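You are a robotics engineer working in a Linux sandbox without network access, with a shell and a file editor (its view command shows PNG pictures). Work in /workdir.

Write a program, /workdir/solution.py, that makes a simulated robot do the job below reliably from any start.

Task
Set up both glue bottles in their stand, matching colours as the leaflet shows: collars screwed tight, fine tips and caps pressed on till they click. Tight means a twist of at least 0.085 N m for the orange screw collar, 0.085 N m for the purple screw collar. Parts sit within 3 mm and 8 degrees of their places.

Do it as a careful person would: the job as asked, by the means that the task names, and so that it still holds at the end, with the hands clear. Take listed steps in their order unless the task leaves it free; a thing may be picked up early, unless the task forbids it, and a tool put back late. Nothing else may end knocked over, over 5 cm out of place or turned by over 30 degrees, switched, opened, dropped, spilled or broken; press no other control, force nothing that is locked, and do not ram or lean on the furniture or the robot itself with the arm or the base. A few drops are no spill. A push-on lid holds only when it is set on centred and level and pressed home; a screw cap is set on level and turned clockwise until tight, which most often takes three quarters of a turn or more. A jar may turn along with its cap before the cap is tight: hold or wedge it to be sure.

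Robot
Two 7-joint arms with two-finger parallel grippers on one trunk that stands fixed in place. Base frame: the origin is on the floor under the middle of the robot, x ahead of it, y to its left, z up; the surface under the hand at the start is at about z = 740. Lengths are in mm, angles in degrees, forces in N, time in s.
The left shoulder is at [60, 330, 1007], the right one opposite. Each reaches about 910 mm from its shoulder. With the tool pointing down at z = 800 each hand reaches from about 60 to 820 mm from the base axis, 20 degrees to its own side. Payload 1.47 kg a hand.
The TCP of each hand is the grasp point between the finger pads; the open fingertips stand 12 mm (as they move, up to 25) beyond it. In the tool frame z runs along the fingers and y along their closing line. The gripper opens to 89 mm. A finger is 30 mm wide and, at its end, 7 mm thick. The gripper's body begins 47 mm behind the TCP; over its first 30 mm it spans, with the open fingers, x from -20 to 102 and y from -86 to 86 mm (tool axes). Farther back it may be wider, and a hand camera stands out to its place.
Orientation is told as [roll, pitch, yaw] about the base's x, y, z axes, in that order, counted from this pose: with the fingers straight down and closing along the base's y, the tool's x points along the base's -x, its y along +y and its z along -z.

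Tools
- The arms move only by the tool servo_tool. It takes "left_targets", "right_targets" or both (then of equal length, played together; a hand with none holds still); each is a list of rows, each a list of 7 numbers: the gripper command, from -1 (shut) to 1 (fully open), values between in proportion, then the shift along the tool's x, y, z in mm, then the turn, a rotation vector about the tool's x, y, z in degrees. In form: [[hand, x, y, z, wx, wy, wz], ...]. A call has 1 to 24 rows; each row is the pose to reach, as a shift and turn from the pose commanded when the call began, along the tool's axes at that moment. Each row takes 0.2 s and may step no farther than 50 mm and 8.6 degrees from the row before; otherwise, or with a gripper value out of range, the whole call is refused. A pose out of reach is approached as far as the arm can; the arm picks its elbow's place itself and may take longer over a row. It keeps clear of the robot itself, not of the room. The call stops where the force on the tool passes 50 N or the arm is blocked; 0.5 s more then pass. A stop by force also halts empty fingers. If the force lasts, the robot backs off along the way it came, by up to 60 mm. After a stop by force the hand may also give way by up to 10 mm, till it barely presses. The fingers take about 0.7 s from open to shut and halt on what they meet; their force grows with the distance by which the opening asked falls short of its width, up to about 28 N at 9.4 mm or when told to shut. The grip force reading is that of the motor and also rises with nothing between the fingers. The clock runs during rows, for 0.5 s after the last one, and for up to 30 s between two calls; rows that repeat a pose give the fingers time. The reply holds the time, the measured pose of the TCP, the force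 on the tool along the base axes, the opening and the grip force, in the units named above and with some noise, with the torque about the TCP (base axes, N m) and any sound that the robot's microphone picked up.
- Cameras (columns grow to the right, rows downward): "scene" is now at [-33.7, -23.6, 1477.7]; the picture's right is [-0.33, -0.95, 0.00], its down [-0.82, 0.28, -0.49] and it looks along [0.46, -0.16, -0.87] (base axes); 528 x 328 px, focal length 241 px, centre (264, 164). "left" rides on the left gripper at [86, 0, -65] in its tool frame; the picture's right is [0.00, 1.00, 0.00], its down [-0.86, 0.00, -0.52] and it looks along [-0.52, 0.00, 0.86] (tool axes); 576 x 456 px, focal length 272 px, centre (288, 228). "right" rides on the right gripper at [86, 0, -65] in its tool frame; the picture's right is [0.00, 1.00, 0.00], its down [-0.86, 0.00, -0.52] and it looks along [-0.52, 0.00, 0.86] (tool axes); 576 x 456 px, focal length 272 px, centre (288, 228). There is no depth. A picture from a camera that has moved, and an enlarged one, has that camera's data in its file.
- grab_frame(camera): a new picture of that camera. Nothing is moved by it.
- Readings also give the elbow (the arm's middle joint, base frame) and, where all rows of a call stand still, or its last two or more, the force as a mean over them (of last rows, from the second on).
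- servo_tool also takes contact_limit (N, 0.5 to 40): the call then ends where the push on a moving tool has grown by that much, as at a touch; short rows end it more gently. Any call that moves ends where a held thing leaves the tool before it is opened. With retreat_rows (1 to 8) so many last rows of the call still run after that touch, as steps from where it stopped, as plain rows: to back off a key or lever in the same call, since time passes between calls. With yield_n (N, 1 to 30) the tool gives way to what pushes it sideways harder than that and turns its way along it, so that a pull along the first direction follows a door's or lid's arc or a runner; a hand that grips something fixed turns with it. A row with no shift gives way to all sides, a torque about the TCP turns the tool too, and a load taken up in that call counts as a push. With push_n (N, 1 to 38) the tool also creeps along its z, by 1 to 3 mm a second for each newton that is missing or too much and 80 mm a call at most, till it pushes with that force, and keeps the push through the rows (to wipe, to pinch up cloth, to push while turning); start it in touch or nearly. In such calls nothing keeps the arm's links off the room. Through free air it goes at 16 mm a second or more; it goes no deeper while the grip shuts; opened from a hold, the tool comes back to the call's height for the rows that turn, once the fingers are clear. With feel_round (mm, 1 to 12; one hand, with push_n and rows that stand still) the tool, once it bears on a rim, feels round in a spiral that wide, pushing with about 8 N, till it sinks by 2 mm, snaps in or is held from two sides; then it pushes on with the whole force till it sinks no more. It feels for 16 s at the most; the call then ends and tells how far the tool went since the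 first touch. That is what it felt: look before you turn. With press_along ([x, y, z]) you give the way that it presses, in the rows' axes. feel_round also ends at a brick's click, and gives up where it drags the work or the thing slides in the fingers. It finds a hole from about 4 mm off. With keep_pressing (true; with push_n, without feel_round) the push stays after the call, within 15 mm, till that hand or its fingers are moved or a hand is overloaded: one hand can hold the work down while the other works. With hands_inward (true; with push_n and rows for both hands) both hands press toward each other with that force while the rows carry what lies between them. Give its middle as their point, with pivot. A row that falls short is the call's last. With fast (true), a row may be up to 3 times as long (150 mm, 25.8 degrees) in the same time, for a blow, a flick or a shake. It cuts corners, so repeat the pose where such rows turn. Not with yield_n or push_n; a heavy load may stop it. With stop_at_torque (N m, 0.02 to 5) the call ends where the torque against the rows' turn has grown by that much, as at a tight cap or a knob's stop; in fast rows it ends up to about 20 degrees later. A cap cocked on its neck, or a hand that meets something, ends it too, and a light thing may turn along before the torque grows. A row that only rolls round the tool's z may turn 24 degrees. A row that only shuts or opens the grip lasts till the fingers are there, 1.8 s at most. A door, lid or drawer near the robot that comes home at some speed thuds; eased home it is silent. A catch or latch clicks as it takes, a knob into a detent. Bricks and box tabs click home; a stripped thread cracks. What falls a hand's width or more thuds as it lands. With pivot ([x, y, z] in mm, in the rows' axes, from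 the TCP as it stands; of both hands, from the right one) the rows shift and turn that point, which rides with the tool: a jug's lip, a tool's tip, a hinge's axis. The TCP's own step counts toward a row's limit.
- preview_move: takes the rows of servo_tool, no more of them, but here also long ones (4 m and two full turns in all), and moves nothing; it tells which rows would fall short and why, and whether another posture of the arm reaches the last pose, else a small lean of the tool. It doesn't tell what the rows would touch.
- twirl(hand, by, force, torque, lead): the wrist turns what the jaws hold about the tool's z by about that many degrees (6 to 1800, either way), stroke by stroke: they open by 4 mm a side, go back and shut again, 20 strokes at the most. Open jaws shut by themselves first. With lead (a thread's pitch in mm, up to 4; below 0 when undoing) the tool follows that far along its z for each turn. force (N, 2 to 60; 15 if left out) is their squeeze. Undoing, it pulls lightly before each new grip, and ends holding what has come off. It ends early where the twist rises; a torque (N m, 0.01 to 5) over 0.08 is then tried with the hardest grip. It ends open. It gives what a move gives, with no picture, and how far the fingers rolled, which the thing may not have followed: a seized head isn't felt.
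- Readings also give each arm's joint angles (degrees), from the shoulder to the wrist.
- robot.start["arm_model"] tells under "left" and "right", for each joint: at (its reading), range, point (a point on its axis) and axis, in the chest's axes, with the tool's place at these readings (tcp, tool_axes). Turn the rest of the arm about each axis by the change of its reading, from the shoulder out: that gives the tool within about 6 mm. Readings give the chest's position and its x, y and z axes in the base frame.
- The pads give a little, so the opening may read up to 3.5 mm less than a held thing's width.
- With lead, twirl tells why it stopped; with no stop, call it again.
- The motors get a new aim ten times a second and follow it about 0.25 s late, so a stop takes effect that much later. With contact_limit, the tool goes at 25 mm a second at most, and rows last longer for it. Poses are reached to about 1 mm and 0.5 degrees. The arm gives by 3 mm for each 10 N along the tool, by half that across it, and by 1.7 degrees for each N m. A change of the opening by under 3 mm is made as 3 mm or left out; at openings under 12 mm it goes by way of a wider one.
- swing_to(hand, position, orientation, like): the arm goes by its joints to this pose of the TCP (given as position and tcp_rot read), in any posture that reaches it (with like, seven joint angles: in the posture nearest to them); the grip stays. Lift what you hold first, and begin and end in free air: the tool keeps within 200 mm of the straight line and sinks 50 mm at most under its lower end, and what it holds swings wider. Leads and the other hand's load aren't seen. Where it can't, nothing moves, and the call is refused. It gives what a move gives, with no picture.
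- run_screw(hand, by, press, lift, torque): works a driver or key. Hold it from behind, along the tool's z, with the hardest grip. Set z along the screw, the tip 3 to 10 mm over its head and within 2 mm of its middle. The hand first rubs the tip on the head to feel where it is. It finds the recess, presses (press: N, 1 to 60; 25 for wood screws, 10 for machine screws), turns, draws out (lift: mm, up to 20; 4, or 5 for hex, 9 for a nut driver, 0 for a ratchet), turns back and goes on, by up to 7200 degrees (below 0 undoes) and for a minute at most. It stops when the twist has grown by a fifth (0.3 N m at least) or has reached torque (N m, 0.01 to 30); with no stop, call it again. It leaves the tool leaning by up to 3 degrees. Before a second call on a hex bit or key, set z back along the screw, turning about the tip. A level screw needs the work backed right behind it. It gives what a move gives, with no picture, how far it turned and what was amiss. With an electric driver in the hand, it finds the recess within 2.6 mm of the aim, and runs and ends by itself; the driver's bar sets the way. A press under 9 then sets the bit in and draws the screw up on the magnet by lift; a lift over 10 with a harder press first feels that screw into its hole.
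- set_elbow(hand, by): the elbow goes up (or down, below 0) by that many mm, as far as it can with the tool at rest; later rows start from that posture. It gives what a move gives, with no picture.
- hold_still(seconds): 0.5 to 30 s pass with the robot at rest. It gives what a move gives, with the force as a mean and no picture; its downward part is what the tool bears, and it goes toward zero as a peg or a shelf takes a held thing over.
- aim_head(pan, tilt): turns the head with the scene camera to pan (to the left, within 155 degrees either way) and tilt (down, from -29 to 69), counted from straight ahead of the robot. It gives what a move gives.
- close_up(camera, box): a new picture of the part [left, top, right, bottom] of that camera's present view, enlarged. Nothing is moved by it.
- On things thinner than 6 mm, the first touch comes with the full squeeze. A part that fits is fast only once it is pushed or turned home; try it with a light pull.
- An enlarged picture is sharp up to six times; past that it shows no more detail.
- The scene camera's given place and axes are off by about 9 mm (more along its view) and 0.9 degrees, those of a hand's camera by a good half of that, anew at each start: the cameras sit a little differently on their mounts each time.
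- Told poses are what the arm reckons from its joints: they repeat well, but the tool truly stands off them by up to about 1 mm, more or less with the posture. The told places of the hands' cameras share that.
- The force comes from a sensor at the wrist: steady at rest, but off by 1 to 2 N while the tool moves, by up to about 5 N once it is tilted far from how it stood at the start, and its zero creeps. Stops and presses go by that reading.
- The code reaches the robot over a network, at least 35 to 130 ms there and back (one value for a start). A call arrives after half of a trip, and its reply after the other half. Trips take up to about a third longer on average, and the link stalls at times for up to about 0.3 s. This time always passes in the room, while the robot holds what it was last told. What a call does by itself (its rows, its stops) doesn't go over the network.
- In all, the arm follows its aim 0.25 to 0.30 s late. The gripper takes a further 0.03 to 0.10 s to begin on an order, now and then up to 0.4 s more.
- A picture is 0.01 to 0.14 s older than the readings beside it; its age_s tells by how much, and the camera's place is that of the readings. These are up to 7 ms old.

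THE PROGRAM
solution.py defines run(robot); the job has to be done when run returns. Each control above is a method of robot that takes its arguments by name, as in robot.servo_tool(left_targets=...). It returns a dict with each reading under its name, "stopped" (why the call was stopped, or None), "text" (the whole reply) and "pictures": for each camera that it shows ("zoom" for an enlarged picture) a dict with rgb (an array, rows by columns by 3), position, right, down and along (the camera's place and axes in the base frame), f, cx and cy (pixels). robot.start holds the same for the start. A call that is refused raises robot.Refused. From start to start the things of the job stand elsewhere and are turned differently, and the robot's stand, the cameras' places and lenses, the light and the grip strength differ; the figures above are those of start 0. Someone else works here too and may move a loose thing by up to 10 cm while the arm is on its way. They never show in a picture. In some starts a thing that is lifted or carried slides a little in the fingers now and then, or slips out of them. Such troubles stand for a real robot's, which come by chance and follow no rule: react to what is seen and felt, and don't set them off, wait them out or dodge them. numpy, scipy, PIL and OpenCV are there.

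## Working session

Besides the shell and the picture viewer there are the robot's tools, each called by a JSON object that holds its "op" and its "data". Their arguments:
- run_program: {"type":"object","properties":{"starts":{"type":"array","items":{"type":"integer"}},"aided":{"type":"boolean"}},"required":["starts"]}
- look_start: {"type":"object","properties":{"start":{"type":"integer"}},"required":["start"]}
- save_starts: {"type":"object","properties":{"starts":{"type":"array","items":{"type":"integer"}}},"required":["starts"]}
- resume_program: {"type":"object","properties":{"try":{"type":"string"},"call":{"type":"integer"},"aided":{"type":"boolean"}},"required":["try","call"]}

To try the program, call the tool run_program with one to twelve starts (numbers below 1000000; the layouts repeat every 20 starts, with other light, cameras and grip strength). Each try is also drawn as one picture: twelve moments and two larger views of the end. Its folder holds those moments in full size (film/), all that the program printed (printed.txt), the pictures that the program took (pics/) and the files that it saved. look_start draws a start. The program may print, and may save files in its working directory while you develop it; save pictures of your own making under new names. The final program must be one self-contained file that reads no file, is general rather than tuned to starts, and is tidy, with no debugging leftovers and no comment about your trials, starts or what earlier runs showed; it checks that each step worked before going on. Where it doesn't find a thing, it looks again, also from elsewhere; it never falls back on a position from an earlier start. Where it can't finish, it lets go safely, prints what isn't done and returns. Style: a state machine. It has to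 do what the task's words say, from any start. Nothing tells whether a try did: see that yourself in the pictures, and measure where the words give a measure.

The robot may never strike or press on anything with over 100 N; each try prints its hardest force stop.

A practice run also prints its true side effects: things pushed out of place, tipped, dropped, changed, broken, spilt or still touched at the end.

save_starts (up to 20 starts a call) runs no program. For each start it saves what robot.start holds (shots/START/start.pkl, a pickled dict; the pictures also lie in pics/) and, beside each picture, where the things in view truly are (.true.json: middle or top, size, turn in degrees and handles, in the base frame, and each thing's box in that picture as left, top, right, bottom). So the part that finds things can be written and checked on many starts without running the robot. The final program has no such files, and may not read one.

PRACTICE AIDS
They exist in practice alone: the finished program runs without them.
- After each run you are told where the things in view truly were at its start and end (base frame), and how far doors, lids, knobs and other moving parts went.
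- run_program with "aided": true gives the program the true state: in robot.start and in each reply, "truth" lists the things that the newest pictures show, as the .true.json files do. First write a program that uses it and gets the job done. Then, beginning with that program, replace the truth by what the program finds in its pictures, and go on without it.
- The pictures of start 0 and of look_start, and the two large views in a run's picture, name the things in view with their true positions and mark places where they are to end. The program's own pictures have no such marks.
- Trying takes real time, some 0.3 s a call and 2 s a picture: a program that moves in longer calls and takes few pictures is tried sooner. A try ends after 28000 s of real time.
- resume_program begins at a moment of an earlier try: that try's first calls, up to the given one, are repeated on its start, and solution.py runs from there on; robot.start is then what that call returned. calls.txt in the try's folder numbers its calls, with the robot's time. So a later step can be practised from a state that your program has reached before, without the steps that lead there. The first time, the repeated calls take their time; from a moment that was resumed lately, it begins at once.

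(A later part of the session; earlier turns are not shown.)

{"op": "run_program", "data": {"starts": [0,21,22,23,26,27,28,29,30,31,32,33], "aided": true}}

```text
start 0: the program ran to its end; ended at 152 s after 96 calls; force stops 0; side effects: none; picture: runs/024_start0/film.png
truly, at the start (base frame, mm): orange label glue bottle middle [465.0, -248.0, 787.0], turned -125.0 degrees; purple label glue bottle middle [565.0, -231.0, 778.0], turned -159.0 degrees; orange screw collar middle [292.0, -2.0, 761.0], turned -7.0 degrees; orange fine tip middle [418.0, 109.0, 756.0], turned 68.0 degrees; orange tall cap middle [393.0, -405.0, 747.0], turned 104.0 degrees; purple screw collar middle [325.0, -400.0, 752.0], turned -55.0 degrees; purple tall cap middle [252.0, 172.0, 752.0], turned 112.0 degrees; foam sticker f middle [540.0, -573.0, 754.0], turned -90.0 degrees; glue bottle stand middle [430.0, -70.0, 763.0], turned -90.0 degrees; red foam heart middle [537.0, -639.0, 754.0], turned -90.0 degrees; foam sticker p middle [618.0, -573.0, 754.0], turned -90.0 degrees; glue parts board middle [395.0, -70.0, 749.0], turned -90.0 degrees; foam sticker c middle [618.0, -639.0, 754.0], turned -90.0 degrees; foam sticker o middle [540.0, -705.0, 754.0], turned -90.0 degrees; glue bottle leaflet middle [712.0, -109.0, 873.0], turned -92.0 degrees; foam sticker r middle [696.0, -573.0, 754.0], turned -90.0 degrees
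truly, at the end (base frame, mm): orange label glue bottle middle [465.0, -248.0, 787.0], turned -125.0 degrees; purple label glue bottle middle [565.0, -231.0, 778.0], turned -159.0 degrees; orange screw collar middle [292.0, -2.0, 761.0], turned -7.0 degrees; orange fine tip middle [418.0, 109.0, 756.0], turned 68.0 degrees; orange tall cap middle [393.0, -405.0, 747.0], turned 104.0 degrees; purple screw collar middle [325.0, -400.0, 752.0], turned -55.0 degrees; purple tall cap middle [252.0, 172.0, 752.0], turned 112.0 degrees; foam sticker f middle [540.0, -573.0, 754.0], turned -90.0 degrees; red foam heart middle [537.0, -639.0, 754.0], turned -90.0 degrees; foam sticker p middle [618.0, -573.0, 754.0], turned -90.0 degrees; foam sticker c middle [618.0, -639.0, 754.0], turned -90.0 degrees
no ik right [ 416.8  -248.    944.31]
no ik right [ 516.8  -231.    935.31]

start 21: the program ran to its end; ended at 166 s after 98 calls; force stops 0; side effects: none; picture: runs/024_start21/film.png
truly, at the start (base frame, mm): orange label glue bottle middle [541.0, -243.0, 787.0], turned -106.0 degrees; purple label glue bottle middle [533.0, 176.0, 787.0], turned -34.0 degrees; orange screw collar middle [443.0, 68.0, 761.0], turned 45.0 degrees; orange fine tip middle [319.0, -116.0, 756.0], turned -131.0 degrees; orange tall cap middle [491.0, -300.0, 756.0], turned -167.0 degrees; purple screw collar middle [349.0, -386.0, 752.0], turned -125.0 degrees; purple fine tip middle [368.0, -348.0, 756.0], turned 10.0 degrees; purple tall cap middle [455.0, 165.0, 756.0], turned 117.0 degrees; glue bottle stand middle [480.0, -70.0, 763.0], turned -90.0 degrees; glue parts board middle [445.0, -70.0, 749.0], turned -90.0 degrees; foam sticker f middle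 [590.0, -573.0, 754.0], turned -90.0 degrees; red foam heart middle [587.0, -639.0, 754.0], turned -90.0 degrees; foam sticker p middle [668.0, -573.0, 754.0], turned -90.0 degrees; foam sticker o middle [590.0, -705.0, 754.0], turned -90.0 degrees; glue bottle leaflet middle [749.0, -147.0, 873.0], turned -93.0 degrees; foam sticker c middle [668.0, -639.0, 754.0], turned -90.0 degrees
truly, at the end (base frame, mm): orange label glue bottle middle [541.0, -243.0, 787.0], turned -106.0 degrees; purple label glue bottle middle [533.0, 176.0, 787.0], turned -34.0 degrees; orange screw collar middle [443.0, 68.0, 761.0], turned 45.0 degrees; orange fine tip middle [319.0, -116.0, 756.0], turned -131.0 degrees; orange tall cap middle [491.0, -300.0, 756.0], turned -167.0 degrees; purple screw collar middle [349.0, -386.0, 752.0], turned -125.0 degrees; purple fine tip middle [368.0, -348.0, 756.0], turned 10.0 degrees; purple tall cap middle [455.0, 165.0, 756.0], turned 117.0 degrees; foam sticker f middle [590.0, -573.0, 754.0], turned -90.0 degrees; red foam heart middle [587.0, -639.0, 754.0], turned -90.0 degrees; foam sticker o middle [590.0, -705.0, 754.0], turned -90.0 degrees; foam sticker p middle [668.0, -573.0, 754.0], turned -90.0 degrees
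no ik right [ 492.8  -243.    944.31]

start 22: the program ran to its end; ended at 157 s after 96 calls; force stops 0; side effects: none; picture: runs/024_start22/film.png
truly, at the start (base frame, mm): orange label glue bottle middle [493.0, -208.0, 787.0], turned -176.0 degrees; purple label glue bottle middle [500.0, 273.0, 787.0], turned 51.0 degrees; orange screw collar middle [322.0, -49.0, 761.0], turned -166.0 degrees; orange fine tip middle [321.0, 331.0, 756.0], turned -164.0 degrees; orange tall cap middle [361.0, -237.0, 747.0], turned -106.0 degrees; purple screw collar middle [420.0, -97.0, 761.0], turned -144.0 degrees; purple fine tip middle [288.0, 45.0, 756.0], turned 137.0 degrees; purple tall cap middle [271.0, 327.0, 756.0], turned -90.0 degrees; glue bottle stand middle [430.0, 80.0, 763.0], turned -90.0 degrees; glue parts board middle [395.0, 80.0, 749.0], turned -90.0 degrees; foam sticker f middle [540.0, -423.0, 754.0], turned -90.0 degrees; glue bottle leaflet middle [687.0, -38.0, 873.0], turned -101.0 degrees; red foam heart middle [537.0, -489.0, 754.0], turned -90.0 degrees; foam sticker p middle [618.0, -423.0, 754.0], turned -90.0 degrees; foam sticker c middle [618.0, -489.0, 754.0], turned -90.0 degrees
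truly, at the end (base frame, mm): orange label glue bottle middle [493.0, -208.0, 787.0], turned -176.0 degrees; purple label glue bottle middle [500.0, 273.0, 787.0], turned 51.0 degrees; orange screw collar middle [322.0, -49.0, 761.0], turned -166.0 degrees; orange fine tip middle [321.0, 331.0, 756.0], turned -164.0 degrees; orange tall cap middle [361.0, -237.0, 747.0], turned -106.0 degrees; purple screw collar middle [420.0, -97.0, 761.0], turned -144.0 degrees; purple tall cap middle [271.0, 327.0, 756.0], turned -90.0 degrees; red foam heart middle [537.0, -489.0, 754.0], turned -90.0 degrees; foam sticker f middle [540.0, -423.0, 754.0], turned -90.0 degrees; foam sticker o middle [540.0, -555.0, 754.0], turned -90.0 degrees; foam sticker c middle [618.0, -489.0, 754.0], turned -90.0 degrees; foam sticker p middle [618.0, -423.0, 754.0], turned -90.0 degrees; foam sticker n middle [618.0, -555.0, 754.0], turned -90.0 degrees
no ik left [ 390.  200. 1000.]
no ik left [451.8  273.   944.31]

start 23: the program ran to its end; ended at 162 s after 98 calls; force stops 0; side effects: none; picture: runs/024_start23/film.png
truly, at the start (base frame, mm): orange label glue bottle middle [592.0, -84.0, 778.0], turned -103.0 degrees; purple label glue bottle middle [563.0, 252.0, 787.0], turned 65.0 degrees; orange screw collar middle [416.0, 336.0, 752.0], turned 57.0 degrees; orange fine tip middle [472.0, 245.0, 756.0], turned -103.0 degrees; orange tall cap middle [446.0, -143.0, 756.0], turned -78.0 degrees; purple screw collar middle [406.0, -218.0, 761.0], turned 69.0 degrees; purple fine tip middle [342.0, -112.0, 756.0], turned 16.0 degrees; purple tall cap middle [373.0, 168.0, 756.0], turned -96.0 degrees; glue bottle stand middle [480.0, -20.0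, 763.0], turned -90.0 degrees; glue parts board middle [445.0, -20.0, 749.0], turned -90.0 degrees; glue bottle leaflet middle [755.0, 30.0, 873.0], turned -95.0 degrees
truly, at the end (base frame, mm): orange label glue bottle middle [592.0, -84.0, 778.0], turned -103.0 degrees; purple label glue bottle middle [563.0, 252.0, 787.0], turned 65.0 degrees; orange screw collar middle [416.0, 336.0, 752.0], turned 57.0 degrees; orange fine tip middle [472.0, 245.0, 756.0], turned -103.0 degrees; orange tall cap middle [446.0, -143.0, 756.0], turned -78.0 degrees; purple screw collar middle [406.0, -218.0, 761.0], turned 69.0 degrees; purple fine tip middle [342.0, -112.0, 756.0], turned 16.0 degrees; purple tall cap middle [373.0, 168.0, 756.0], turned -96.0 degrees; foam sticker f middle [590.0, -523.0, 754.0], turned -90.0 degrees; red foam heart middle [587.0, -589.0, 754.0], turned -90.0 degrees; foam sticker o middle [590.0, -655.0, 754.0], turned -90.0 degrees; foam sticker p middle [668.0, -523.0, 754.0], turned -90.0 degrees; foam sticker c middle [668.0, -589.0, 754.0], turned -90.0 degrees
no ik left [514.8  252.   944.31]

start 26: the program ran to its end; ended at 160 s after 96 calls; force stops 0; side effects: none; picture: runs/024_start26/film.png
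truly, at the start (base frame, mm): orange label glue bottle middle [641.0, -72.0, 778.0], turned -98.0 degrees; purple label glue bottle middle [568.0, 409.0, 787.0], turned 75.0 degrees; orange screw collar middle [399.0, 304.0, 761.0], turned -143.0 degrees; orange fine tip middle [395.0, 377.0, 756.0], turned -48.0 degrees; orange tall cap middle [407.0, -97.0, 756.0], turned 34.0 degrees; purple screw collar middle [448.0, -222.0, 752.0], turned 64.0 degrees; purple fine tip middle [376.0, -106.0, 756.0], turned -61.0 degrees; purple tall cap middle [386.0, 176.0, 756.0], turned 41.0 degrees; glue bottle stand middle [530.0, 130.0, 763.0], turned -90.0 degrees; glue parts board middle [495.0, 130.0, 749.0], turned -90.0 degrees; foam sticker f middle [640.0, -373.0, 754.0], turned -90.0 degrees; glue bottle leaflet middle [791.0, 19.0, 873.0], turned -95.0 degrees; foam sticker p middle [718.0, -373.0, 754.0], turned -90.0 degrees; red foam heart middle [637.0, -439.0, 754.0], turned -90.0 degrees
truly, at the end (base frame, mm): orange label glue bottle middle [641.0, -72.0, 778.0], turned -98.0 degrees; purple label glue bottle middle [568.0, 409.0, 787.0], turned 75.0 degrees; orange screw collar middle [399.0, 304.0, 761.0], turned -143.0 degrees; orange tall cap middle [407.0, -97.0, 756.0], turned 34.0 degrees; purple screw collar middle [448.0, -222.0, 752.0], turned 64.0 degrees; purple fine tip middle [376.0, -106.0, 756.0], turned -61.0 degrees; red foam heart middle [637.0, -439.0, 754.0], turned -90.0 degrees; foam sticker o middle [640.0, -505.0, 754.0], turned -90.0 degrees; foam sticker f middle [640.0, -373.0, 754.0], turned -90.0 degrees
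no ik left [519.8  409.   944.31]
no ik right [530.   158.68 909.56]

start 27: the program ran to its end; ended at 162 s after 92 calls; force stops 0; side effects: none; picture: runs/024_start27/film.png
truly, at the start (base frame, mm): orange label glue bottle middle [497.0, -62.0, 787.0], turned 85.0 degrees; purple label glue bottle middle [513.0, 360.0, 787.0], turned 2.0 degrees; orange screw collar middle [290.0, 110.0, 761.0], turned 39.0 degrees; orange tall cap middle [315.0, -186.0, 747.0], turned -133.0 degrees; purple screw collar middle [292.0, -129.0, 761.0], turned -46.0 degrees; purple fine tip middle [299.0, -15.0, 756.0], turned -78.0 degrees; purple tall cap middle [343.0, 348.0, 756.0], turned -25.0 degrees; glue bottle stand middle [430.0, 130.0, 763.0], turned -90.0 degrees; glue parts board middle [395.0, 130.0, 749.0], turned -90.0 degrees; glue bottle leaflet middle [703.0, 230.0, 873.0], turned -89.0 degrees; foam sticker f middle [540.0, -373.0, 754.0], turned -90.0 degrees; foam sticker p middle [618.0, -373.0, 754.0], turned -90.0 degrees; red foam heart middle [537.0, -439.0, 754.0], turned -90.0 degrees; foam sticker c middle [618.0, -439.0, 754.0], turned -90.0 degrees; foam sticker r middle [696.0, -373.0, 754.0], turned -90.0 degrees; foam sticker o middle [540.0, -505.0, 754.0], turned -90.0 degrees
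truly, at the end (base frame, mm): orange label glue bottle middle [497.0, -62.0, 787.0], turned 85.0 degrees; purple label glue bottle middle [513.0, 360.0, 787.0], turned 2.0 degrees; orange screw collar middle [290.0, 110.0, 761.0], turned 39.0 degrees; orange tall cap middle [315.0, -186.0, 747.0], turned -133.0 degrees; purple screw collar middle [292.0, -129.0, 761.0], turned -46.0 degrees; purple fine tip middle [299.0, -15.0, 756.0], turned -78.0 degrees; purple tall cap middle [343.0, 348.0, 756.0], turned -25.0 degrees; red foam heart middle [537.0, -439.0, 754.0], turned -90.0 degrees; foam sticker o middle [540.0, -505.0, 754.0], turned -90.0 degrees; foam sticker f middle [540.0, -373.0, 754.0], turned -90.0 degrees; foam sticker c middle [618.0, -439.0, 754.0], turned -90.0 degrees; foam sticker n middle [618.0, -505.0, 754.0], turned -90.0 degrees; foam sticker p middle [618.0, -373.0, 754.0], turned -90.0 degrees; glue bottle stand middle [430.0, 130.0, 763.0], turned -90.0 degrees; glue parts board middle [395.0, 130.0, 749.0], turned -90.0 degrees
no ik left [ 390.  250. 1000.]
no ik left [464.8  360.   944.31]
no ik left [249.82 292.71 880.63]
no ik right [430.   158.68 909.56]

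start 28: the program ran to its end; ended at 157 s after 94 calls; force stops 0; side effects: none; picture: runs/024_start28/film.png
truly, at the start (base frame, mm): orange label glue bottle middle [521.0, -84.0, 787.0], turned -59.0 degrees; purple label glue bottle middle [562.0, 255.0, 778.0], turned -89.0 degrees; orange screw collar middle [229.0, 5.0, 752.0], turned 74.0 degrees; orange tall cap middle [355.0, -111.0, 756.0], turned -75.0 degrees; purple screw collar middle [294.0, 12.0, 761.0], turned 119.0 degrees; purple fine tip middle [320.0, -177.0, 756.0], turned 16.0 degrees; purple tall cap middle [266.0, 232.0, 756.0], turned 57.0 degrees; glue bottle stand middle [430.0, 80.0, 763.0], turned -90.0 degrees; glue bottle leaflet middle [689.0, -12.0, 873.0], turned -99.0 degrees; glue parts board middle [395.0, 80.0, 749.0], turned -90.0 degrees; foam sticker f middle [540.0, -423.0, 754.0], turned -90.0 degrees; foam sticker p middle [618.0, -423.0, 754.0], turned -90.0 degrees; red foam heart middle [537.0, -489.0, 754.0], turned -90.0 degrees
truly, at the end (base frame, mm): orange label glue bottle middle [521.0, -84.0, 787.0], turned -59.0 degrees; purple label glue bottle middle [562.0, 255.0, 778.0], turned -89.0 degrees; orange screw collar middle [229.0, 5.0, 752.0], turned 74.0 degrees; orange fine tip middle [328.0, 304.0, 756.0], turned 26.0 degrees; orange tall cap middle [355.0, -111.0, 756.0], turned -75.0 degrees; purple screw collar middle [294.0, 12.0, 761.0], turned 119.0 degrees; purple fine tip middle [320.0, -177.0, 756.0], turned 16.0 degrees; purple tall cap middle [266.0, 232.0, 756.0], turned 57.0 degrees; red foam heart middle [537.0, -489.0, 754.0], turned -90.0 degrees; foam sticker f middle [540.0, -423.0, 754.0],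 turned -90.0 degrees; foam sticker o middle [540.0, -555.0, 754.0], turned -90.0 degrees; foam sticker c middle [618.0, -489.0, 754.0], turned -90.0 degrees; foam sticker p middle [618.0, -423.0, 754.0], turned -90.0 degrees; foam sticker n middle [618.0, -555.0, 754.0], turned -90.0 degrees
no ik left [ 390.  200. 1000.]
no ik left [513.8  255.   935.31]
no ik left [217.82  35.71 883.63]

start 29: the program ran to its end; ended at 166 s after 98 calls; force stops 0; side effects: none; picture: runs/024_start29/film.png
truly, at the start (base frame, mm): orange label glue bottle middle [601.0, -169.0, 787.0], turned -123.0 degrees; purple label glue bottle middle [670.0, -91.0, 787.0], turned 11.0 degrees; orange screw collar middle [462.0, 296.0, 761.0], turned -36.0 degrees; orange fine tip middle [583.0, 315.0, 756.0], turned -38.0 degrees; orange tall cap middle [554.0, -240.0, 756.0], turned -15.0 degrees; purple screw collar middle [511.0, -250.0, 761.0], turned 60.0 degrees; purple fine tip middle [425.0, -67.0, 756.0], turned -52.0 degrees; purple tall cap middle [477.0, 232.0, 756.0], turned -91.0 degrees; glue bottle stand middle [580.0, 30.0, 763.0], turned -90.0 degrees; glue parts board middle [545.0, 30.0, 749.0], turned -90.0 degrees
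truly, at the end (base frame, mm): orange label glue bottle middle [601.0, -169.0, 787.0], turned -123.0 degrees; purple label glue bottle middle [670.0, -91.0, 787.0], turned 11.0 degrees; orange screw collar middle [462.0, 296.0, 761.0], turned -36.0 degrees; orange fine tip middle [583.0, 315.0, 756.0], turned -38.0 degrees; purple screw collar middle [511.0, -250.0, 761.0], turned 60.0 degrees; purple fine tip middle [425.0, -67.0, 756.0], turned -52.0 degrees; purple tall cap middle [477.0, 232.0, 756.0], turned -91.0 degrees; foam sticker f middle [690.0, -473.0, 754.0], turned -90.0 degrees
no ik right [580.    58.68 909.56]

start 30: the program ran to its end; ended at 165 s after 98 calls; force stops 0; side effects: none; picture: runs/024_start30/film.png
truly, at the start (base frame, mm): orange label glue bottle middle [578.0, -176.0, 787.0], turned 60.0 degrees; purple label glue bottle middle [603.0, 227.0, 787.0], turned 150.0 degrees; orange screw collar middle [372.0, 84.0, 761.0], turned -143.0 degrees; orange fine tip middle [405.0, 161.0, 756.0], turned -131.0 degrees; orange tall cap middle [495.0, -132.0, 756.0], turned 80.0 degrees; purple screw collar middle [498.0, -174.0, 761.0], turned -136.0 degrees; purple fine tip middle [424.0, -263.0, 749.0], turned -138.0 degrees; purple tall cap middle [394.0, 287.0, 756.0], turned 73.0 degrees; foam sticker f middle [640.0, -473.0, 754.0], turned -90.0 degrees; glue bottle stand middle [530.0, 30.0, 763.0], turned -90.0 degrees; red foam heart middle [637.0, -539.0, 754.0], turned -90.0 degrees; foam sticker p middle [718.0, -473.0, 754.0], turned -90.0 degrees; glue parts board middle [495.0, 30.0, 749.0], turned -90.0 degrees; glue bottle leaflet middle [794.0, -100.0, 873.0], turned -76.0 degrees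; foam sticker c middle [718.0, -539.0, 754.0], turned -90.0 degrees; foam sticker o middle [640.0, -605.0, 754.0], turned -90.0 degrees
truly, at the end (base frame, mm): orange label glue bottle middle [578.0, -176.0, 787.0], turned 60.0 degrees; purple label glue bottle middle [603.0, 227.0, 787.0], turned 150.0 degrees; orange screw collar middle [372.0, 84.0, 761.0], turned -143.0 degrees; orange tall cap middle [495.0, -132.0, 756.0], turned 80.0 degrees; purple screw collar middle [498.0, -174.0, 761.0], turned -136.0 degrees; purple fine tip middle [424.0, -263.0, 749.0], turned -138.0 degrees; purple tall cap middle [394.0, 287.0, 756.0], turned 73.0 degrees; foam sticker f middle [640.0, -473.0, 754.0], turned -90.0 degrees; red foam heart middle [637.0, -539.0, 754.0], turned -90.0 degrees; foam sticker o middle [640.0, -605.0, 754.0], turned -90.0 degrees
no ik left [554.8  227.   944.31]

start 31: the program ran to its end; ended at 167 s after 98 calls; force stops 0; side effects: none; picture: runs/024_start31/film.png
truly, at the start (base frame, mm): orange label glue bottle middle [567.0, 76.0, 787.0], turned -60.0 degrees; purple label glue bottle middle [567.0, 232.0, 787.0], turned -1.0 degrees; orange screw collar middle [456.0, 346.0, 761.0], turned -23.0 degrees; orange fine tip middle [324.0, 273.0, 756.0], turned 139.0 degrees; orange tall cap middle [359.0, -75.0, 756.0], turned 102.0 degrees; purple screw collar middle [337.0, -208.0, 761.0], turned 13.0 degrees; purple fine tip middle [439.0, -112.0, 756.0], turned -2.0 degrees; purple tall cap middle [337.0, 154.0, 756.0], turned 124.0 degrees; glue bottle stand middle [480.0, 80.0, 763.0], turned -90.0 degrees; glue parts board middle [445.0, 80.0, 749.0], turned -90.0 degrees; foam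 sticker f middle [590.0, -423.0, 754.0], turned -90.0 degrees; glue bottle leaflet middle [770.0, 32.0, 873.0], turned -105.0 degrees; foam sticker p middle [668.0, -423.0, 754.0], turned -90.0 degrees
truly, at the end (base frame, mm): orange label glue bottle middle [567.0, 76.0, 787.0], turned -60.0 degrees; purple label glue bottle middle [567.0, 232.0, 787.0], turned -1.0 degrees; orange screw collar middle [456.0, 346.0, 761.0], turned -23.0 degrees; orange tall cap middle [359.0, -75.0, 756.0], turned 102.0 degrees; purple screw collar middle [337.0, -208.0, 761.0], turned 13.0 degrees; purple fine tip middle [439.0, -112.0, 756.0], turned -2.0 degrees; purple tall cap middle [337.0, 154.0, 756.0], turned 124.0 degrees; red foam heart middle [587.0, -489.0, 754.0], turned -90.0 degrees; foam sticker f middle [590.0, -423.0, 754.0], turned -90.0 degrees; foam sticker o middle [590.0, -555.0, 754.0], turned -90.0 degrees; foam sticker c middle [668.0, -489.0, 754.0], turned -90.0 degrees; foam sticker p middle [668.0, -423.0, 754.0], turned -90.0 degrees; foam sticker n middle [668.0, -555.0, 754.0], turned -90.0 degrees
no ik left [518.8  232.   944.31]

start 32: the program ran to its end; ended at 176 s after 100 calls; force stops 0; side effects: none; picture: runs/024_start32/film.png
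truly, at the start (base frame, mm): orange label glue bottle middle [646.0, 2.0, 778.0], turned 79.0 degrees; purple label glue bottle middle [624.0, 78.0, 787.0], turned 24.0 degrees; orange screw collar middle [509.0, -183.0, 761.0], turned -11.0 degrees; orange fine tip middle [453.0, 258.0, 756.0], turned -49.0 degrees; orange tall cap middle [330.0, -41.0, 747.0], turned -51.0 degrees; purple screw collar middle [406.0, -196.0, 761.0], turned -131.0 degrees; purple fine tip middle [447.0, -208.0, 756.0], turned -35.0 degrees; purple tall cap middle [381.0, 216.0, 756.0], turned 13.0 degrees; glue bottle stand middle [530.0, -20.0, 763.0], turned -90.0 degrees; glue parts board middle [495.0, -20.0, 749.0], turned -90.0 degrees; foam sticker f middle [640.0, -523.0, 754.0], turned -90.0 degrees; glue bottle leaflet middle [790.0, 39.0, 873.0], turned -87.0 degrees; red foam heart middle [637.0, -589.0, 754.0], turned -90.0 degrees; foam sticker p middle [718.0, -523.0, 754.0], turned -90.0 degrees
truly, at the end (base frame, mm): orange label glue bottle middle [646.0, 2.0, 778.0], turned 79.0 degrees; purple label glue bottle middle [624.0, 78.0, 787.0], turned 24.0 degrees; orange screw collar middle [509.0, -183.0, 761.0], turned -11.0 degrees; orange fine tip middle [453.0, 258.0, 756.0], turned -49.0 degrees; orange tall cap middle [330.0, -41.0, 747.0], turned -51.0 degrees; purple screw collar middle [406.0, -196.0, 761.0], turned -131.0 degrees; purple fine tip middle [447.0, -208.0, 756.0], turned -35.0 degrees; foam sticker f middle [640.0, -523.0, 754.0], turned -90.0 degrees; red foam heart middle [637.0, -589.0, 754.0], turned -90.0 degrees; foam sticker o middle [640.0, -655.0, 754.0], turned -90.0 degrees

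start 33: the program ran to its end; ended at 169 s after 100 calls; force stops 0; side effects: none; picture: runs/024_start33/film.png
truly, at the start (base frame, mm): orange label glue bottle middle [505.0, -230.0, 787.0], turned -38.0 degrees; purple label glue bottle middle [561.0, -83.0, 778.0], turned -61.0 degrees; orange screw collar middle [399.0, 369.0, 752.0], turned 177.0 degrees; orange fine tip middle [260.0, 161.0, 756.0], turned -173.0 degrees; orange tall cap middle [316.0, -96.0, 756.0], turned 104.0 degrees; purple screw collar middle [341.0, -319.0, 752.0], turned -151.0 degrees; purple fine tip middle [400.0, -170.0, 756.0], turned 108.0 degrees; purple tall cap middle [318.0, 288.0, 756.0], turned 26.0 degrees; glue bottle stand middle [430.0, 30.0, 763.0], turned -90.0 degrees; glue parts board middle [395.0, 30.0, 749.0], turned -90.0 degrees; glue bottle leaflet middle [708.0, 41.0, 873.0], turned -93.0 degrees; foam sticker f middle [540.0, -473.0, 754.0], turned -90.0 degrees; foam sticker p middle [618.0, -473.0, 754.0], turned -90.0 degrees
truly, at the end (base frame, mm): orange label glue bottle middle [505.0, -230.0, 787.0], turned -38.0 degrees; purple label glue bottle middle [561.0, -83.0, 778.0], turned -61.0 degrees; orange screw collar middle [399.0, 369.0, 752.0], turned 177.0 degrees; orange fine tip middle [260.0, 161.0, 756.0], turned -173.0 degrees; orange tall cap middle [316.0, -96.0, 756.0], turned 104.0 degrees; purple screw collar middle [341.0, -319.0, 752.0], turned -151.0 degrees; purple fine tip middle [400.0, -170.0, 756.0], turned 108.0 degrees; purple tall cap middle [318.0, 288.0, 756.0], turned 26.0 degrees; foam sticker f middle [540.0, -473.0, 754.0], turned -90.0 degrees; red foam heart middle [537.0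, -539.0, 754.0], turned -90.0 degrees; foam sticker o middle [540.0, -605.0, 754.0], turned -90.0 degrees; foam sticker p middle [618.0, -473.0, 754.0], turned -90.0 degrees; foam sticker c middle [618.0, -539.0, 754.0], turned -90.0 degrees; foam sticker n middle [618.0, -605.0, 754.0], turned -90.0 degrees
```

{"op": "run_program", "data": {"starts": [34,35,36,37,38,39,44,45], "aided": true}}

```text
start 34: the program ran to its end; ended at 171 s after 98 calls; force stops 0; side effects: none; picture: runs/025_start34/film.png
truly, at the start (base frame, mm): orange label glue bottle middle [652.0, -135.0, 787.0], turned 18.0 degrees; purple label glue bottle middle [662.0, 125.0, 787.0], turned 154.0 degrees; orange screw collar middle [454.0, 174.0, 761.0], turned 88.0 degrees; orange fine tip middle [560.0, 184.0, 756.0], turned -155.0 degrees; orange tall cap middle [511.0, -222.0, 756.0], turned 78.0 degrees; purple screw collar middle [403.0, -162.0, 756.0], turned -59.0 degrees; purple fine tip middle [398.0, 150.0, 748.0], turned 180.0 degrees; purple tall cap middle [432.0, 72.0, 756.0], turned -154.0 degrees; glue bottle stand middle [580.0, -20.0, 763.0], turned -90.0 degrees; glue parts board middle [545.0, -20.0, 749.0], turned -90.0 degrees; glue bottle leaflet middle [827.0, -82.0, 873.0], turned -92.0 degrees
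truly, at the end (base frame, mm): orange label glue bottle middle [652.0, -135.0, 787.0], turned 18.0 degrees; purple label glue bottle middle [662.0, 125.0, 787.0], turned 154.0 degrees; orange screw collar middle [454.0, 174.0, 761.0], turned 88.0 degrees; orange fine tip middle [560.0, 184.0, 756.0], turned -155.0 degrees; orange tall cap middle [511.0, -222.0, 756.0], turned 78.0 degrees; purple screw collar middle [403.0, -162.0, 756.0], turned -59.0 degrees; purple tall cap middle [432.0, 72.0, 756.0], turned -154.0 degrees
no ik left [580.   -48.68 909.56]

start 35: the program ran to its end; ended at 172 s after 96 calls; force stops 0; side effects: none; picture: runs/025_start35/film.png
truly, at the start (base frame, mm): orange label glue bottle middle [546.0, 145.0, 787.0], turned -23.0 degrees; purple label glue bottle middle [545.0, 211.0, 787.0], turned 108.0 degrees; orange screw collar middle [438.0, 345.0, 761.0], turned -14.0 degrees; orange fine tip middle [333.0, 394.0, 756.0], turned 15.0 degrees; orange tall cap middle [251.0, 153.0, 747.0], turned 152.0 degrees; purple screw collar middle [347.0, -22.0, 761.0], turned -161.0 degrees; purple fine tip middle [417.0, -121.0, 756.0], turned -16.0 degrees; purple tall cap middle [371.0, 340.0, 756.0], turned 28.0 degrees; glue bottle stand middle [480.0, 130.0, 763.0], turned -90.0 degrees; glue parts board middle [445.0, 130.0, 749.0], turned -90.0 degrees; glue bottle leaflet middle [718.0, 233.0, 873.0], turned -91.0 degrees
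truly, at the end (base frame, mm): orange label glue bottle middle [546.0, 145.0, 787.0], turned -23.0 degrees; purple label glue bottle middle [545.0, 211.0, 787.0], turned 108.0 degrees; orange screw collar middle [438.0, 345.0, 761.0], turned -14.0 degrees; orange tall cap middle [251.0, 153.0, 747.0], turned 152.0 degrees; purple screw collar middle [347.0, -22.0, 761.0], turned -161.0 degrees; purple fine tip middle [417.0, -121.0, 756.0], turned -16.0 degrees; purple tall cap middle [371.0, 340.0, 756.0], turned 28.0 degrees; red foam heart middle [587.0, -439.0, 754.0], turned -90.0 degrees; foam sticker o middle [590.0, -505.0, 754.0], turned -90.0 degrees; foam sticker f middle [590.0, -373.0, 754.0], turned -90.0 degrees; foam sticker c middle [668.0, -439.0, 754.0], turned -90.0 degrees; foam sticker n middle [668.0, -505.0, 754.0], turned -90.0 degrees; foam sticker p middle [668.0, -373.0, 754.0], turned -90.0 degrees
no ik left [ 440.  250. 1000.]
no ik right [480.   158.68 909.56]

start 36: the program ran to its end; ended at 169 s after 98 calls; force stops 0; side effects: none; picture: runs/025_start36/film.png
truly, at the start (base frame, mm): orange label glue bottle middle [570.0, -69.0, 787.0], turned -134.0 degrees; purple label glue bottle middle [529.0, 302.0, 787.0], turned -174.0 degrees; orange screw collar middle [440.0, 231.0, 761.0], turned -37.0 degrees; orange fine tip middle [432.0, 288.0, 756.0], turned -23.0 degrees; orange tall cap middle [356.0, -202.0, 756.0], turned 9.0 degrees; purple screw collar middle [301.0, 46.0, 756.0], turned -74.0 degrees; purple fine tip middle [445.0, 188.0, 756.0], turned -129.0 degrees; purple tall cap middle [363.0, 297.0, 756.0], turned -42.0 degrees; glue bottle stand middle [480.0, 30.0, 763.0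], turned -90.0 degrees; glue parts board middle [445.0, 30.0, 749.0], turned -90.0 degrees
truly, at the end (base frame, mm): orange label glue bottle middle [570.0, -69.0, 787.0], turned -134.0 degrees; purple label glue bottle middle [529.0, 302.0, 787.0], turned -174.0 degrees; orange screw collar middle [440.0, 231.0, 761.0], turned -37.0 degrees; orange fine tip middle [432.0, 288.0, 756.0], turned -23.0 degrees; orange tall cap middle [356.0, -202.0, 756.0], turned 9.0 degrees; purple screw collar middle [301.0, 46.0, 756.0], turned -74.0 degrees; purple tall cap middle [363.0, 297.0, 756.0], turned -42.0 degrees; foam sticker f middle [590.0, -473.0, 754.0], turned -90.0 degrees; red foam heart middle [587.0, -539.0, 754.0], turned -90.0 degrees; foam sticker o middle [590.0, -605.0, 754.0], turned -90.0 degrees; foam sticker p middle [668.0, -473.0, 754.0], turned -90.0 degrees; foam sticker c middle [668.0, -539.0, 754.0], turned -90.0 degrees
no ik left [480.8  302.   944.31]

start 37: the program ran to its end; ended at 159 s after 96 calls; force stops 0; side effects: none; picture: runs/025_start37/film.png
truly, at the start (base frame, mm): orange label glue bottle middle [658.0, -60.0, 787.0], turned 180.0 degrees; purple label glue bottle middle [650.0, 297.0, 778.0], turned 63.0 degrees; orange screw collar middle [455.0, 114.0, 761.0], turned 178.0 degrees; orange fine tip middle [395.0, -29.0, 745.0], turned 176.0 degrees; orange tall cap middle [424.0, -242.0, 756.0], turned 50.0 degrees; purple screw collar middle [401.0, -131.0, 752.0], turned 70.0 degrees; purple fine tip middle [533.0, 145.0, 756.0], turned 73.0 degrees; purple tall cap middle [461.0, 255.0, 756.0], turned -70.0 degrees; glue bottle stand middle [580.0, -20.0, 763.0], turned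 -90.0 degrees; glue parts board middle [545.0, -20.0, 749.0], turned -90.0 degrees
truly, at the end (base frame, mm): orange label glue bottle middle [658.0, -60.0, 787.0], turned 180.0 degrees; purple label glue bottle middle [650.0, 297.0, 778.0], turned 63.0 degrees; orange screw collar middle [455.0, 114.0, 761.0], turned 178.0 degrees; orange tall cap middle [424.0, -242.0, 756.0], turned 50.0 degrees; purple screw collar middle [401.0, -131.0, 752.0], turned 70.0 degrees; purple tall cap middle [461.0, 255.0, 756.0], turned -70.0 degrees
no ik left [580.   -48.68 909.56]
no ik left [601.8  297.   935.31]

start 38: the program ran to its end; ended at 175 s after 98 calls; force stops 0; side effects: none; picture: runs/025_start38/film.png
truly, at the start (base frame, mm): orange label glue bottle middle [594.0, -106.0, 787.0], turned 133.0 degrees; purple label glue bottle middle [600.0, 242.0, 787.0], turned 2.0 degrees; orange screw collar middle [375.0, 39.0, 761.0], turned 86.0 degrees; orange fine tip middle [432.0, 341.0, 747.0], turned -105.0 degrees; orange tall cap middle [404.0, -108.0, 756.0], turned -20.0 degrees; purple screw collar middle [527.0, -145.0, 761.0], turned 172.0 degrees; purple fine tip middle [362.0, 102.0, 749.0], turned 114.0 degrees; purple tall cap middle [439.0, 179.0, 756.0], turned -70.0 degrees; glue bottle stand middle [530.0, 30.0, 763.0], turned -90.0 degrees; glue parts board middle [495.0, 30.0, 749.0], turned -90.0 degrees
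truly, at the end (base frame, mm): orange label glue bottle middle [594.0, -106.0, 787.0], turned 133.0 degrees; purple label glue bottle middle [600.0, 242.0, 787.0], turned 2.0 degrees; orange screw collar middle [375.0, 39.0, 761.0], turned 86.0 degrees; orange tall cap middle [404.0, -108.0, 756.0], turned -20.0 degrees; purple screw collar middle [527.0, -145.0, 761.0], turned 172.0 degrees; purple tall cap middle [439.0, 179.0, 756.0], turned -70.0 degrees; foam sticker f middle [640.0, -473.0, 754.0], turned -90.0 degrees; red foam heart middle [637.0, -539.0, 754.0], turned -90.0 degrees; foam sticker o middle [640.0, -605.0, 754.0], turned -90.0 degrees
no ik left [551.8  242.   944.31]

start 39: the program ran to its end; ended at 177 s after 100 calls; force stops 0; side effects: none; picture: runs/025_start39/film.png
truly, at the start (base frame, mm): orange label glue bottle middle [509.0, -158.0, 787.0], turned 162.0 degrees; purple label glue bottle middle [506.0, 115.0, 787.0], turned -29.0 degrees; orange screw collar middle [282.0, -20.0, 761.0], turned 29.0 degrees; orange fine tip middle [413.0, 232.0, 756.0], turned -160.0 degrees; orange tall cap middle [213.0, -149.0, 747.0], turned 141.0 degrees; purple screw collar middle [278.0, -135.0, 761.0], turned 66.0 degrees; purple fine tip middle [397.0, -335.0, 747.0], turned 168.0 degrees; purple tall cap middle [411.0, 164.0, 756.0], turned 1.0 degrees; glue bottle stand middle [430.0, -20.0, 763.0], turned -90.0 degrees; glue bottle leaflet middle [674.0, -12.0, 873.0], turned -97.0 degrees; glue parts board middle [395.0, -20.0, 749.0], turned -90.0 degrees; foam sticker f middle [540.0, -523.0, 754.0], turned -90.0 degrees; red foam heart middle [537.0, -589.0, 754.0], turned -90.0 degrees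; foam sticker p middle [618.0, -523.0, 754.0], turned -90.0 degrees; foam sticker c middle [618.0, -589.0, 754.0], turned -90.0 degrees; foam sticker o middle [540.0, -655.0, 754.0], turned -90.0 degrees
truly, at the end (base frame, mm): orange label glue bottle middle [509.0, -158.0, 787.0], turned 162.0 degrees; purple label glue bottle middle [506.0, 115.0, 787.0], turned -29.0 degrees; orange screw collar middle [282.0, -20.0, 761.0], turned 29.0 degrees; orange fine tip middle [413.0, 232.0, 756.0], turned -160.0 degrees; orange tall cap middle [213.0, -149.0, 747.0], turned 141.0 degrees; purple screw collar middle [278.0, -135.0, 761.0], turned 66.0 degrees; purple fine tip middle [397.0, -335.0, 747.0], turned 168.0 degrees; purple tall cap middle [411.0, 164.0, 756.0], turned 1.0 degrees; foam sticker f middle [540.0, -523.0, 754.0], turned -90.0 degrees; red foam heart middle [537.0, -589.0, 754.0], turned -90.0 degrees; foam sticker o middle [540.0, -655.0, 754.0], turned -90.0 degrees; foam sticker p middle [618.0, -523.0, 754.0], turned -90.0 degrees; foam sticker c middle [618.0, -589.0, 754.0], turned -90.0 degrees; foam sticker n middle [618.0, -655.0, 754.0], turned -90.0 degrees

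start 44: the program ran to its end; ended at 162 s after 98 calls; force stops 0; side effects: none; picture: runs/025_start44/film.png
truly, at the start (base frame, mm): orange label glue bottle middle [614.0, -222.0, 762.0], turned -102.0 degrees; purple label glue bottle middle [550.0, -65.0, 787.0], turned -126.0 degrees; orange screw collar middle [322.0, 6.0, 761.0], turned -142.0 degrees; orange fine tip middle [481.0, 245.0, 756.0], turned -61.0 degrees; orange tall cap middle [465.0, -143.0, 756.0], turned 20.0 degrees; purple screw collar middle [294.0, -52.0, 752.0], turned -41.0 degrees; purple fine tip middle [345.0, -225.0, 756.0], turned -5.0 degrees; purple tall cap middle [424.0, 153.0, 756.0], turned 33.0 degrees; glue bottle stand middle [480.0, -20.0, 763.0], turned -90.0 degrees; glue parts board middle [445.0, -20.0, 749.0], turned -90.0 degrees; glue bottle leaflet middle [754.0, -104.0, 873.0], turned -98.0 degrees
truly, at the end (base frame, mm): orange label glue bottle middle [614.0, -222.0, 762.0], turned -102.0 degrees; purple label glue bottle middle [550.0, -65.0, 787.0], turned -126.0 degrees; orange screw collar middle [322.0, 6.0, 761.0], turned -142.0 degrees; orange fine tip middle [481.0, 245.0, 756.0], turned -61.0 degrees; orange tall cap middle [465.0, -143.0, 756.0], turned 20.0 degrees; purple screw collar middle [294.0, -52.0, 752.0], turned -41.0 degrees; purple fine tip middle [345.0, -225.0, 756.0], turned -5.0 degrees; purple tall cap middle [424.0, 153.0, 756.0], turned 33.0 degrees; foam sticker f middle [590.0, -523.0, 754.0], turned -90.0 degrees; red foam heart middle [587.0, -589.0, 754.0], turned -90.0 degrees; foam sticker o middle [590.0, -655.0, 754.0], turned -90.0 degrees; foam sticker p middle [668.0, -523.0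, 754.0], turned -90.0 degrees; foam sticker c middle [668.0, -589.0, 754.0], turned -90.0 degrees
no ik right [ 565.8  -222.    919.31]

start 45: the program ran to its end; ended at 172 s after 98 calls; force stops 0; side effects: none; picture: runs/025_start45/film.png
truly, at the start (base frame, mm): orange label glue bottle middle [674.0, 76.0, 752.0], turned 103.0 degrees; purple label glue bottle middle [664.0, 196.0, 752.0], turned 88.0 degrees; orange screw collar middle [369.0, 295.0, 761.0], turned 117.0 degrees; orange fine tip middle [548.0, 261.0, 756.0], turned -18.0 degrees; orange tall cap middle [402.0, -64.0, 756.0], turned -89.0 degrees; purple screw collar middle [393.0, 226.0, 761.0], turned -26.0 degrees; purple fine tip middle [499.0, 278.0, 756.0], turned -58.0 degrees; purple tall cap middle [345.0, 191.0, 747.0], turned 168.0 degrees; glue bottle stand middle [530.0, 130.0, 763.0], turned -90.0 degrees; glue parts board middle [495.0, 130.0, 749.0], turned -90.0 degrees; foam sticker f middle [640.0, -373.0, 754.0], turned -90.0 degrees; glue bottle leaflet middle [805.0, 210.0, 873.0], turned -86.0 degrees; foam sticker p middle [718.0, -373.0, 754.0], turned -90.0 degrees
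truly, at the end (base frame, mm): orange label glue bottle middle [674.0, 76.0, 752.0], turned 103.0 degrees; purple label glue bottle middle [664.0, 196.0, 752.0], turned 88.0 degrees; orange screw collar middle [369.0, 295.0, 761.0], turned 117.0 degrees; orange tall cap middle [402.0, -64.0, 756.0], turned -89.0 degrees; purple screw collar middle [393.0, 226.0, 761.0], turned -26.0 degrees; foam sticker o middle [640.0, -505.0, 754.0], turned -90.0 degrees; red foam heart middle [637.0, -439.0, 754.0], turned -90.0 degrees; foam sticker f middle [640.0, -373.0, 754.0], turned -90.0 degrees
no ik right [530.   158.68 909.56]
```

```bash
cd /workdir; ls runs | tail -22 | tr '\n' ' '; du -sh runs; df -h /workdir | tail -1
```

```text
023_start4 023_start5 024_start0 024_start21 024_start22 024_start23 024_start26 024_start27 024_start28 024_start29 024_start30 024_start31 024_start32 024_start33 025_start34 025_start35 025_start36 025_start37 025_start38 025_start39 025_start44 025_start45 855M	runs
/dev/vda        252G  2.3G   79G   3% /
```

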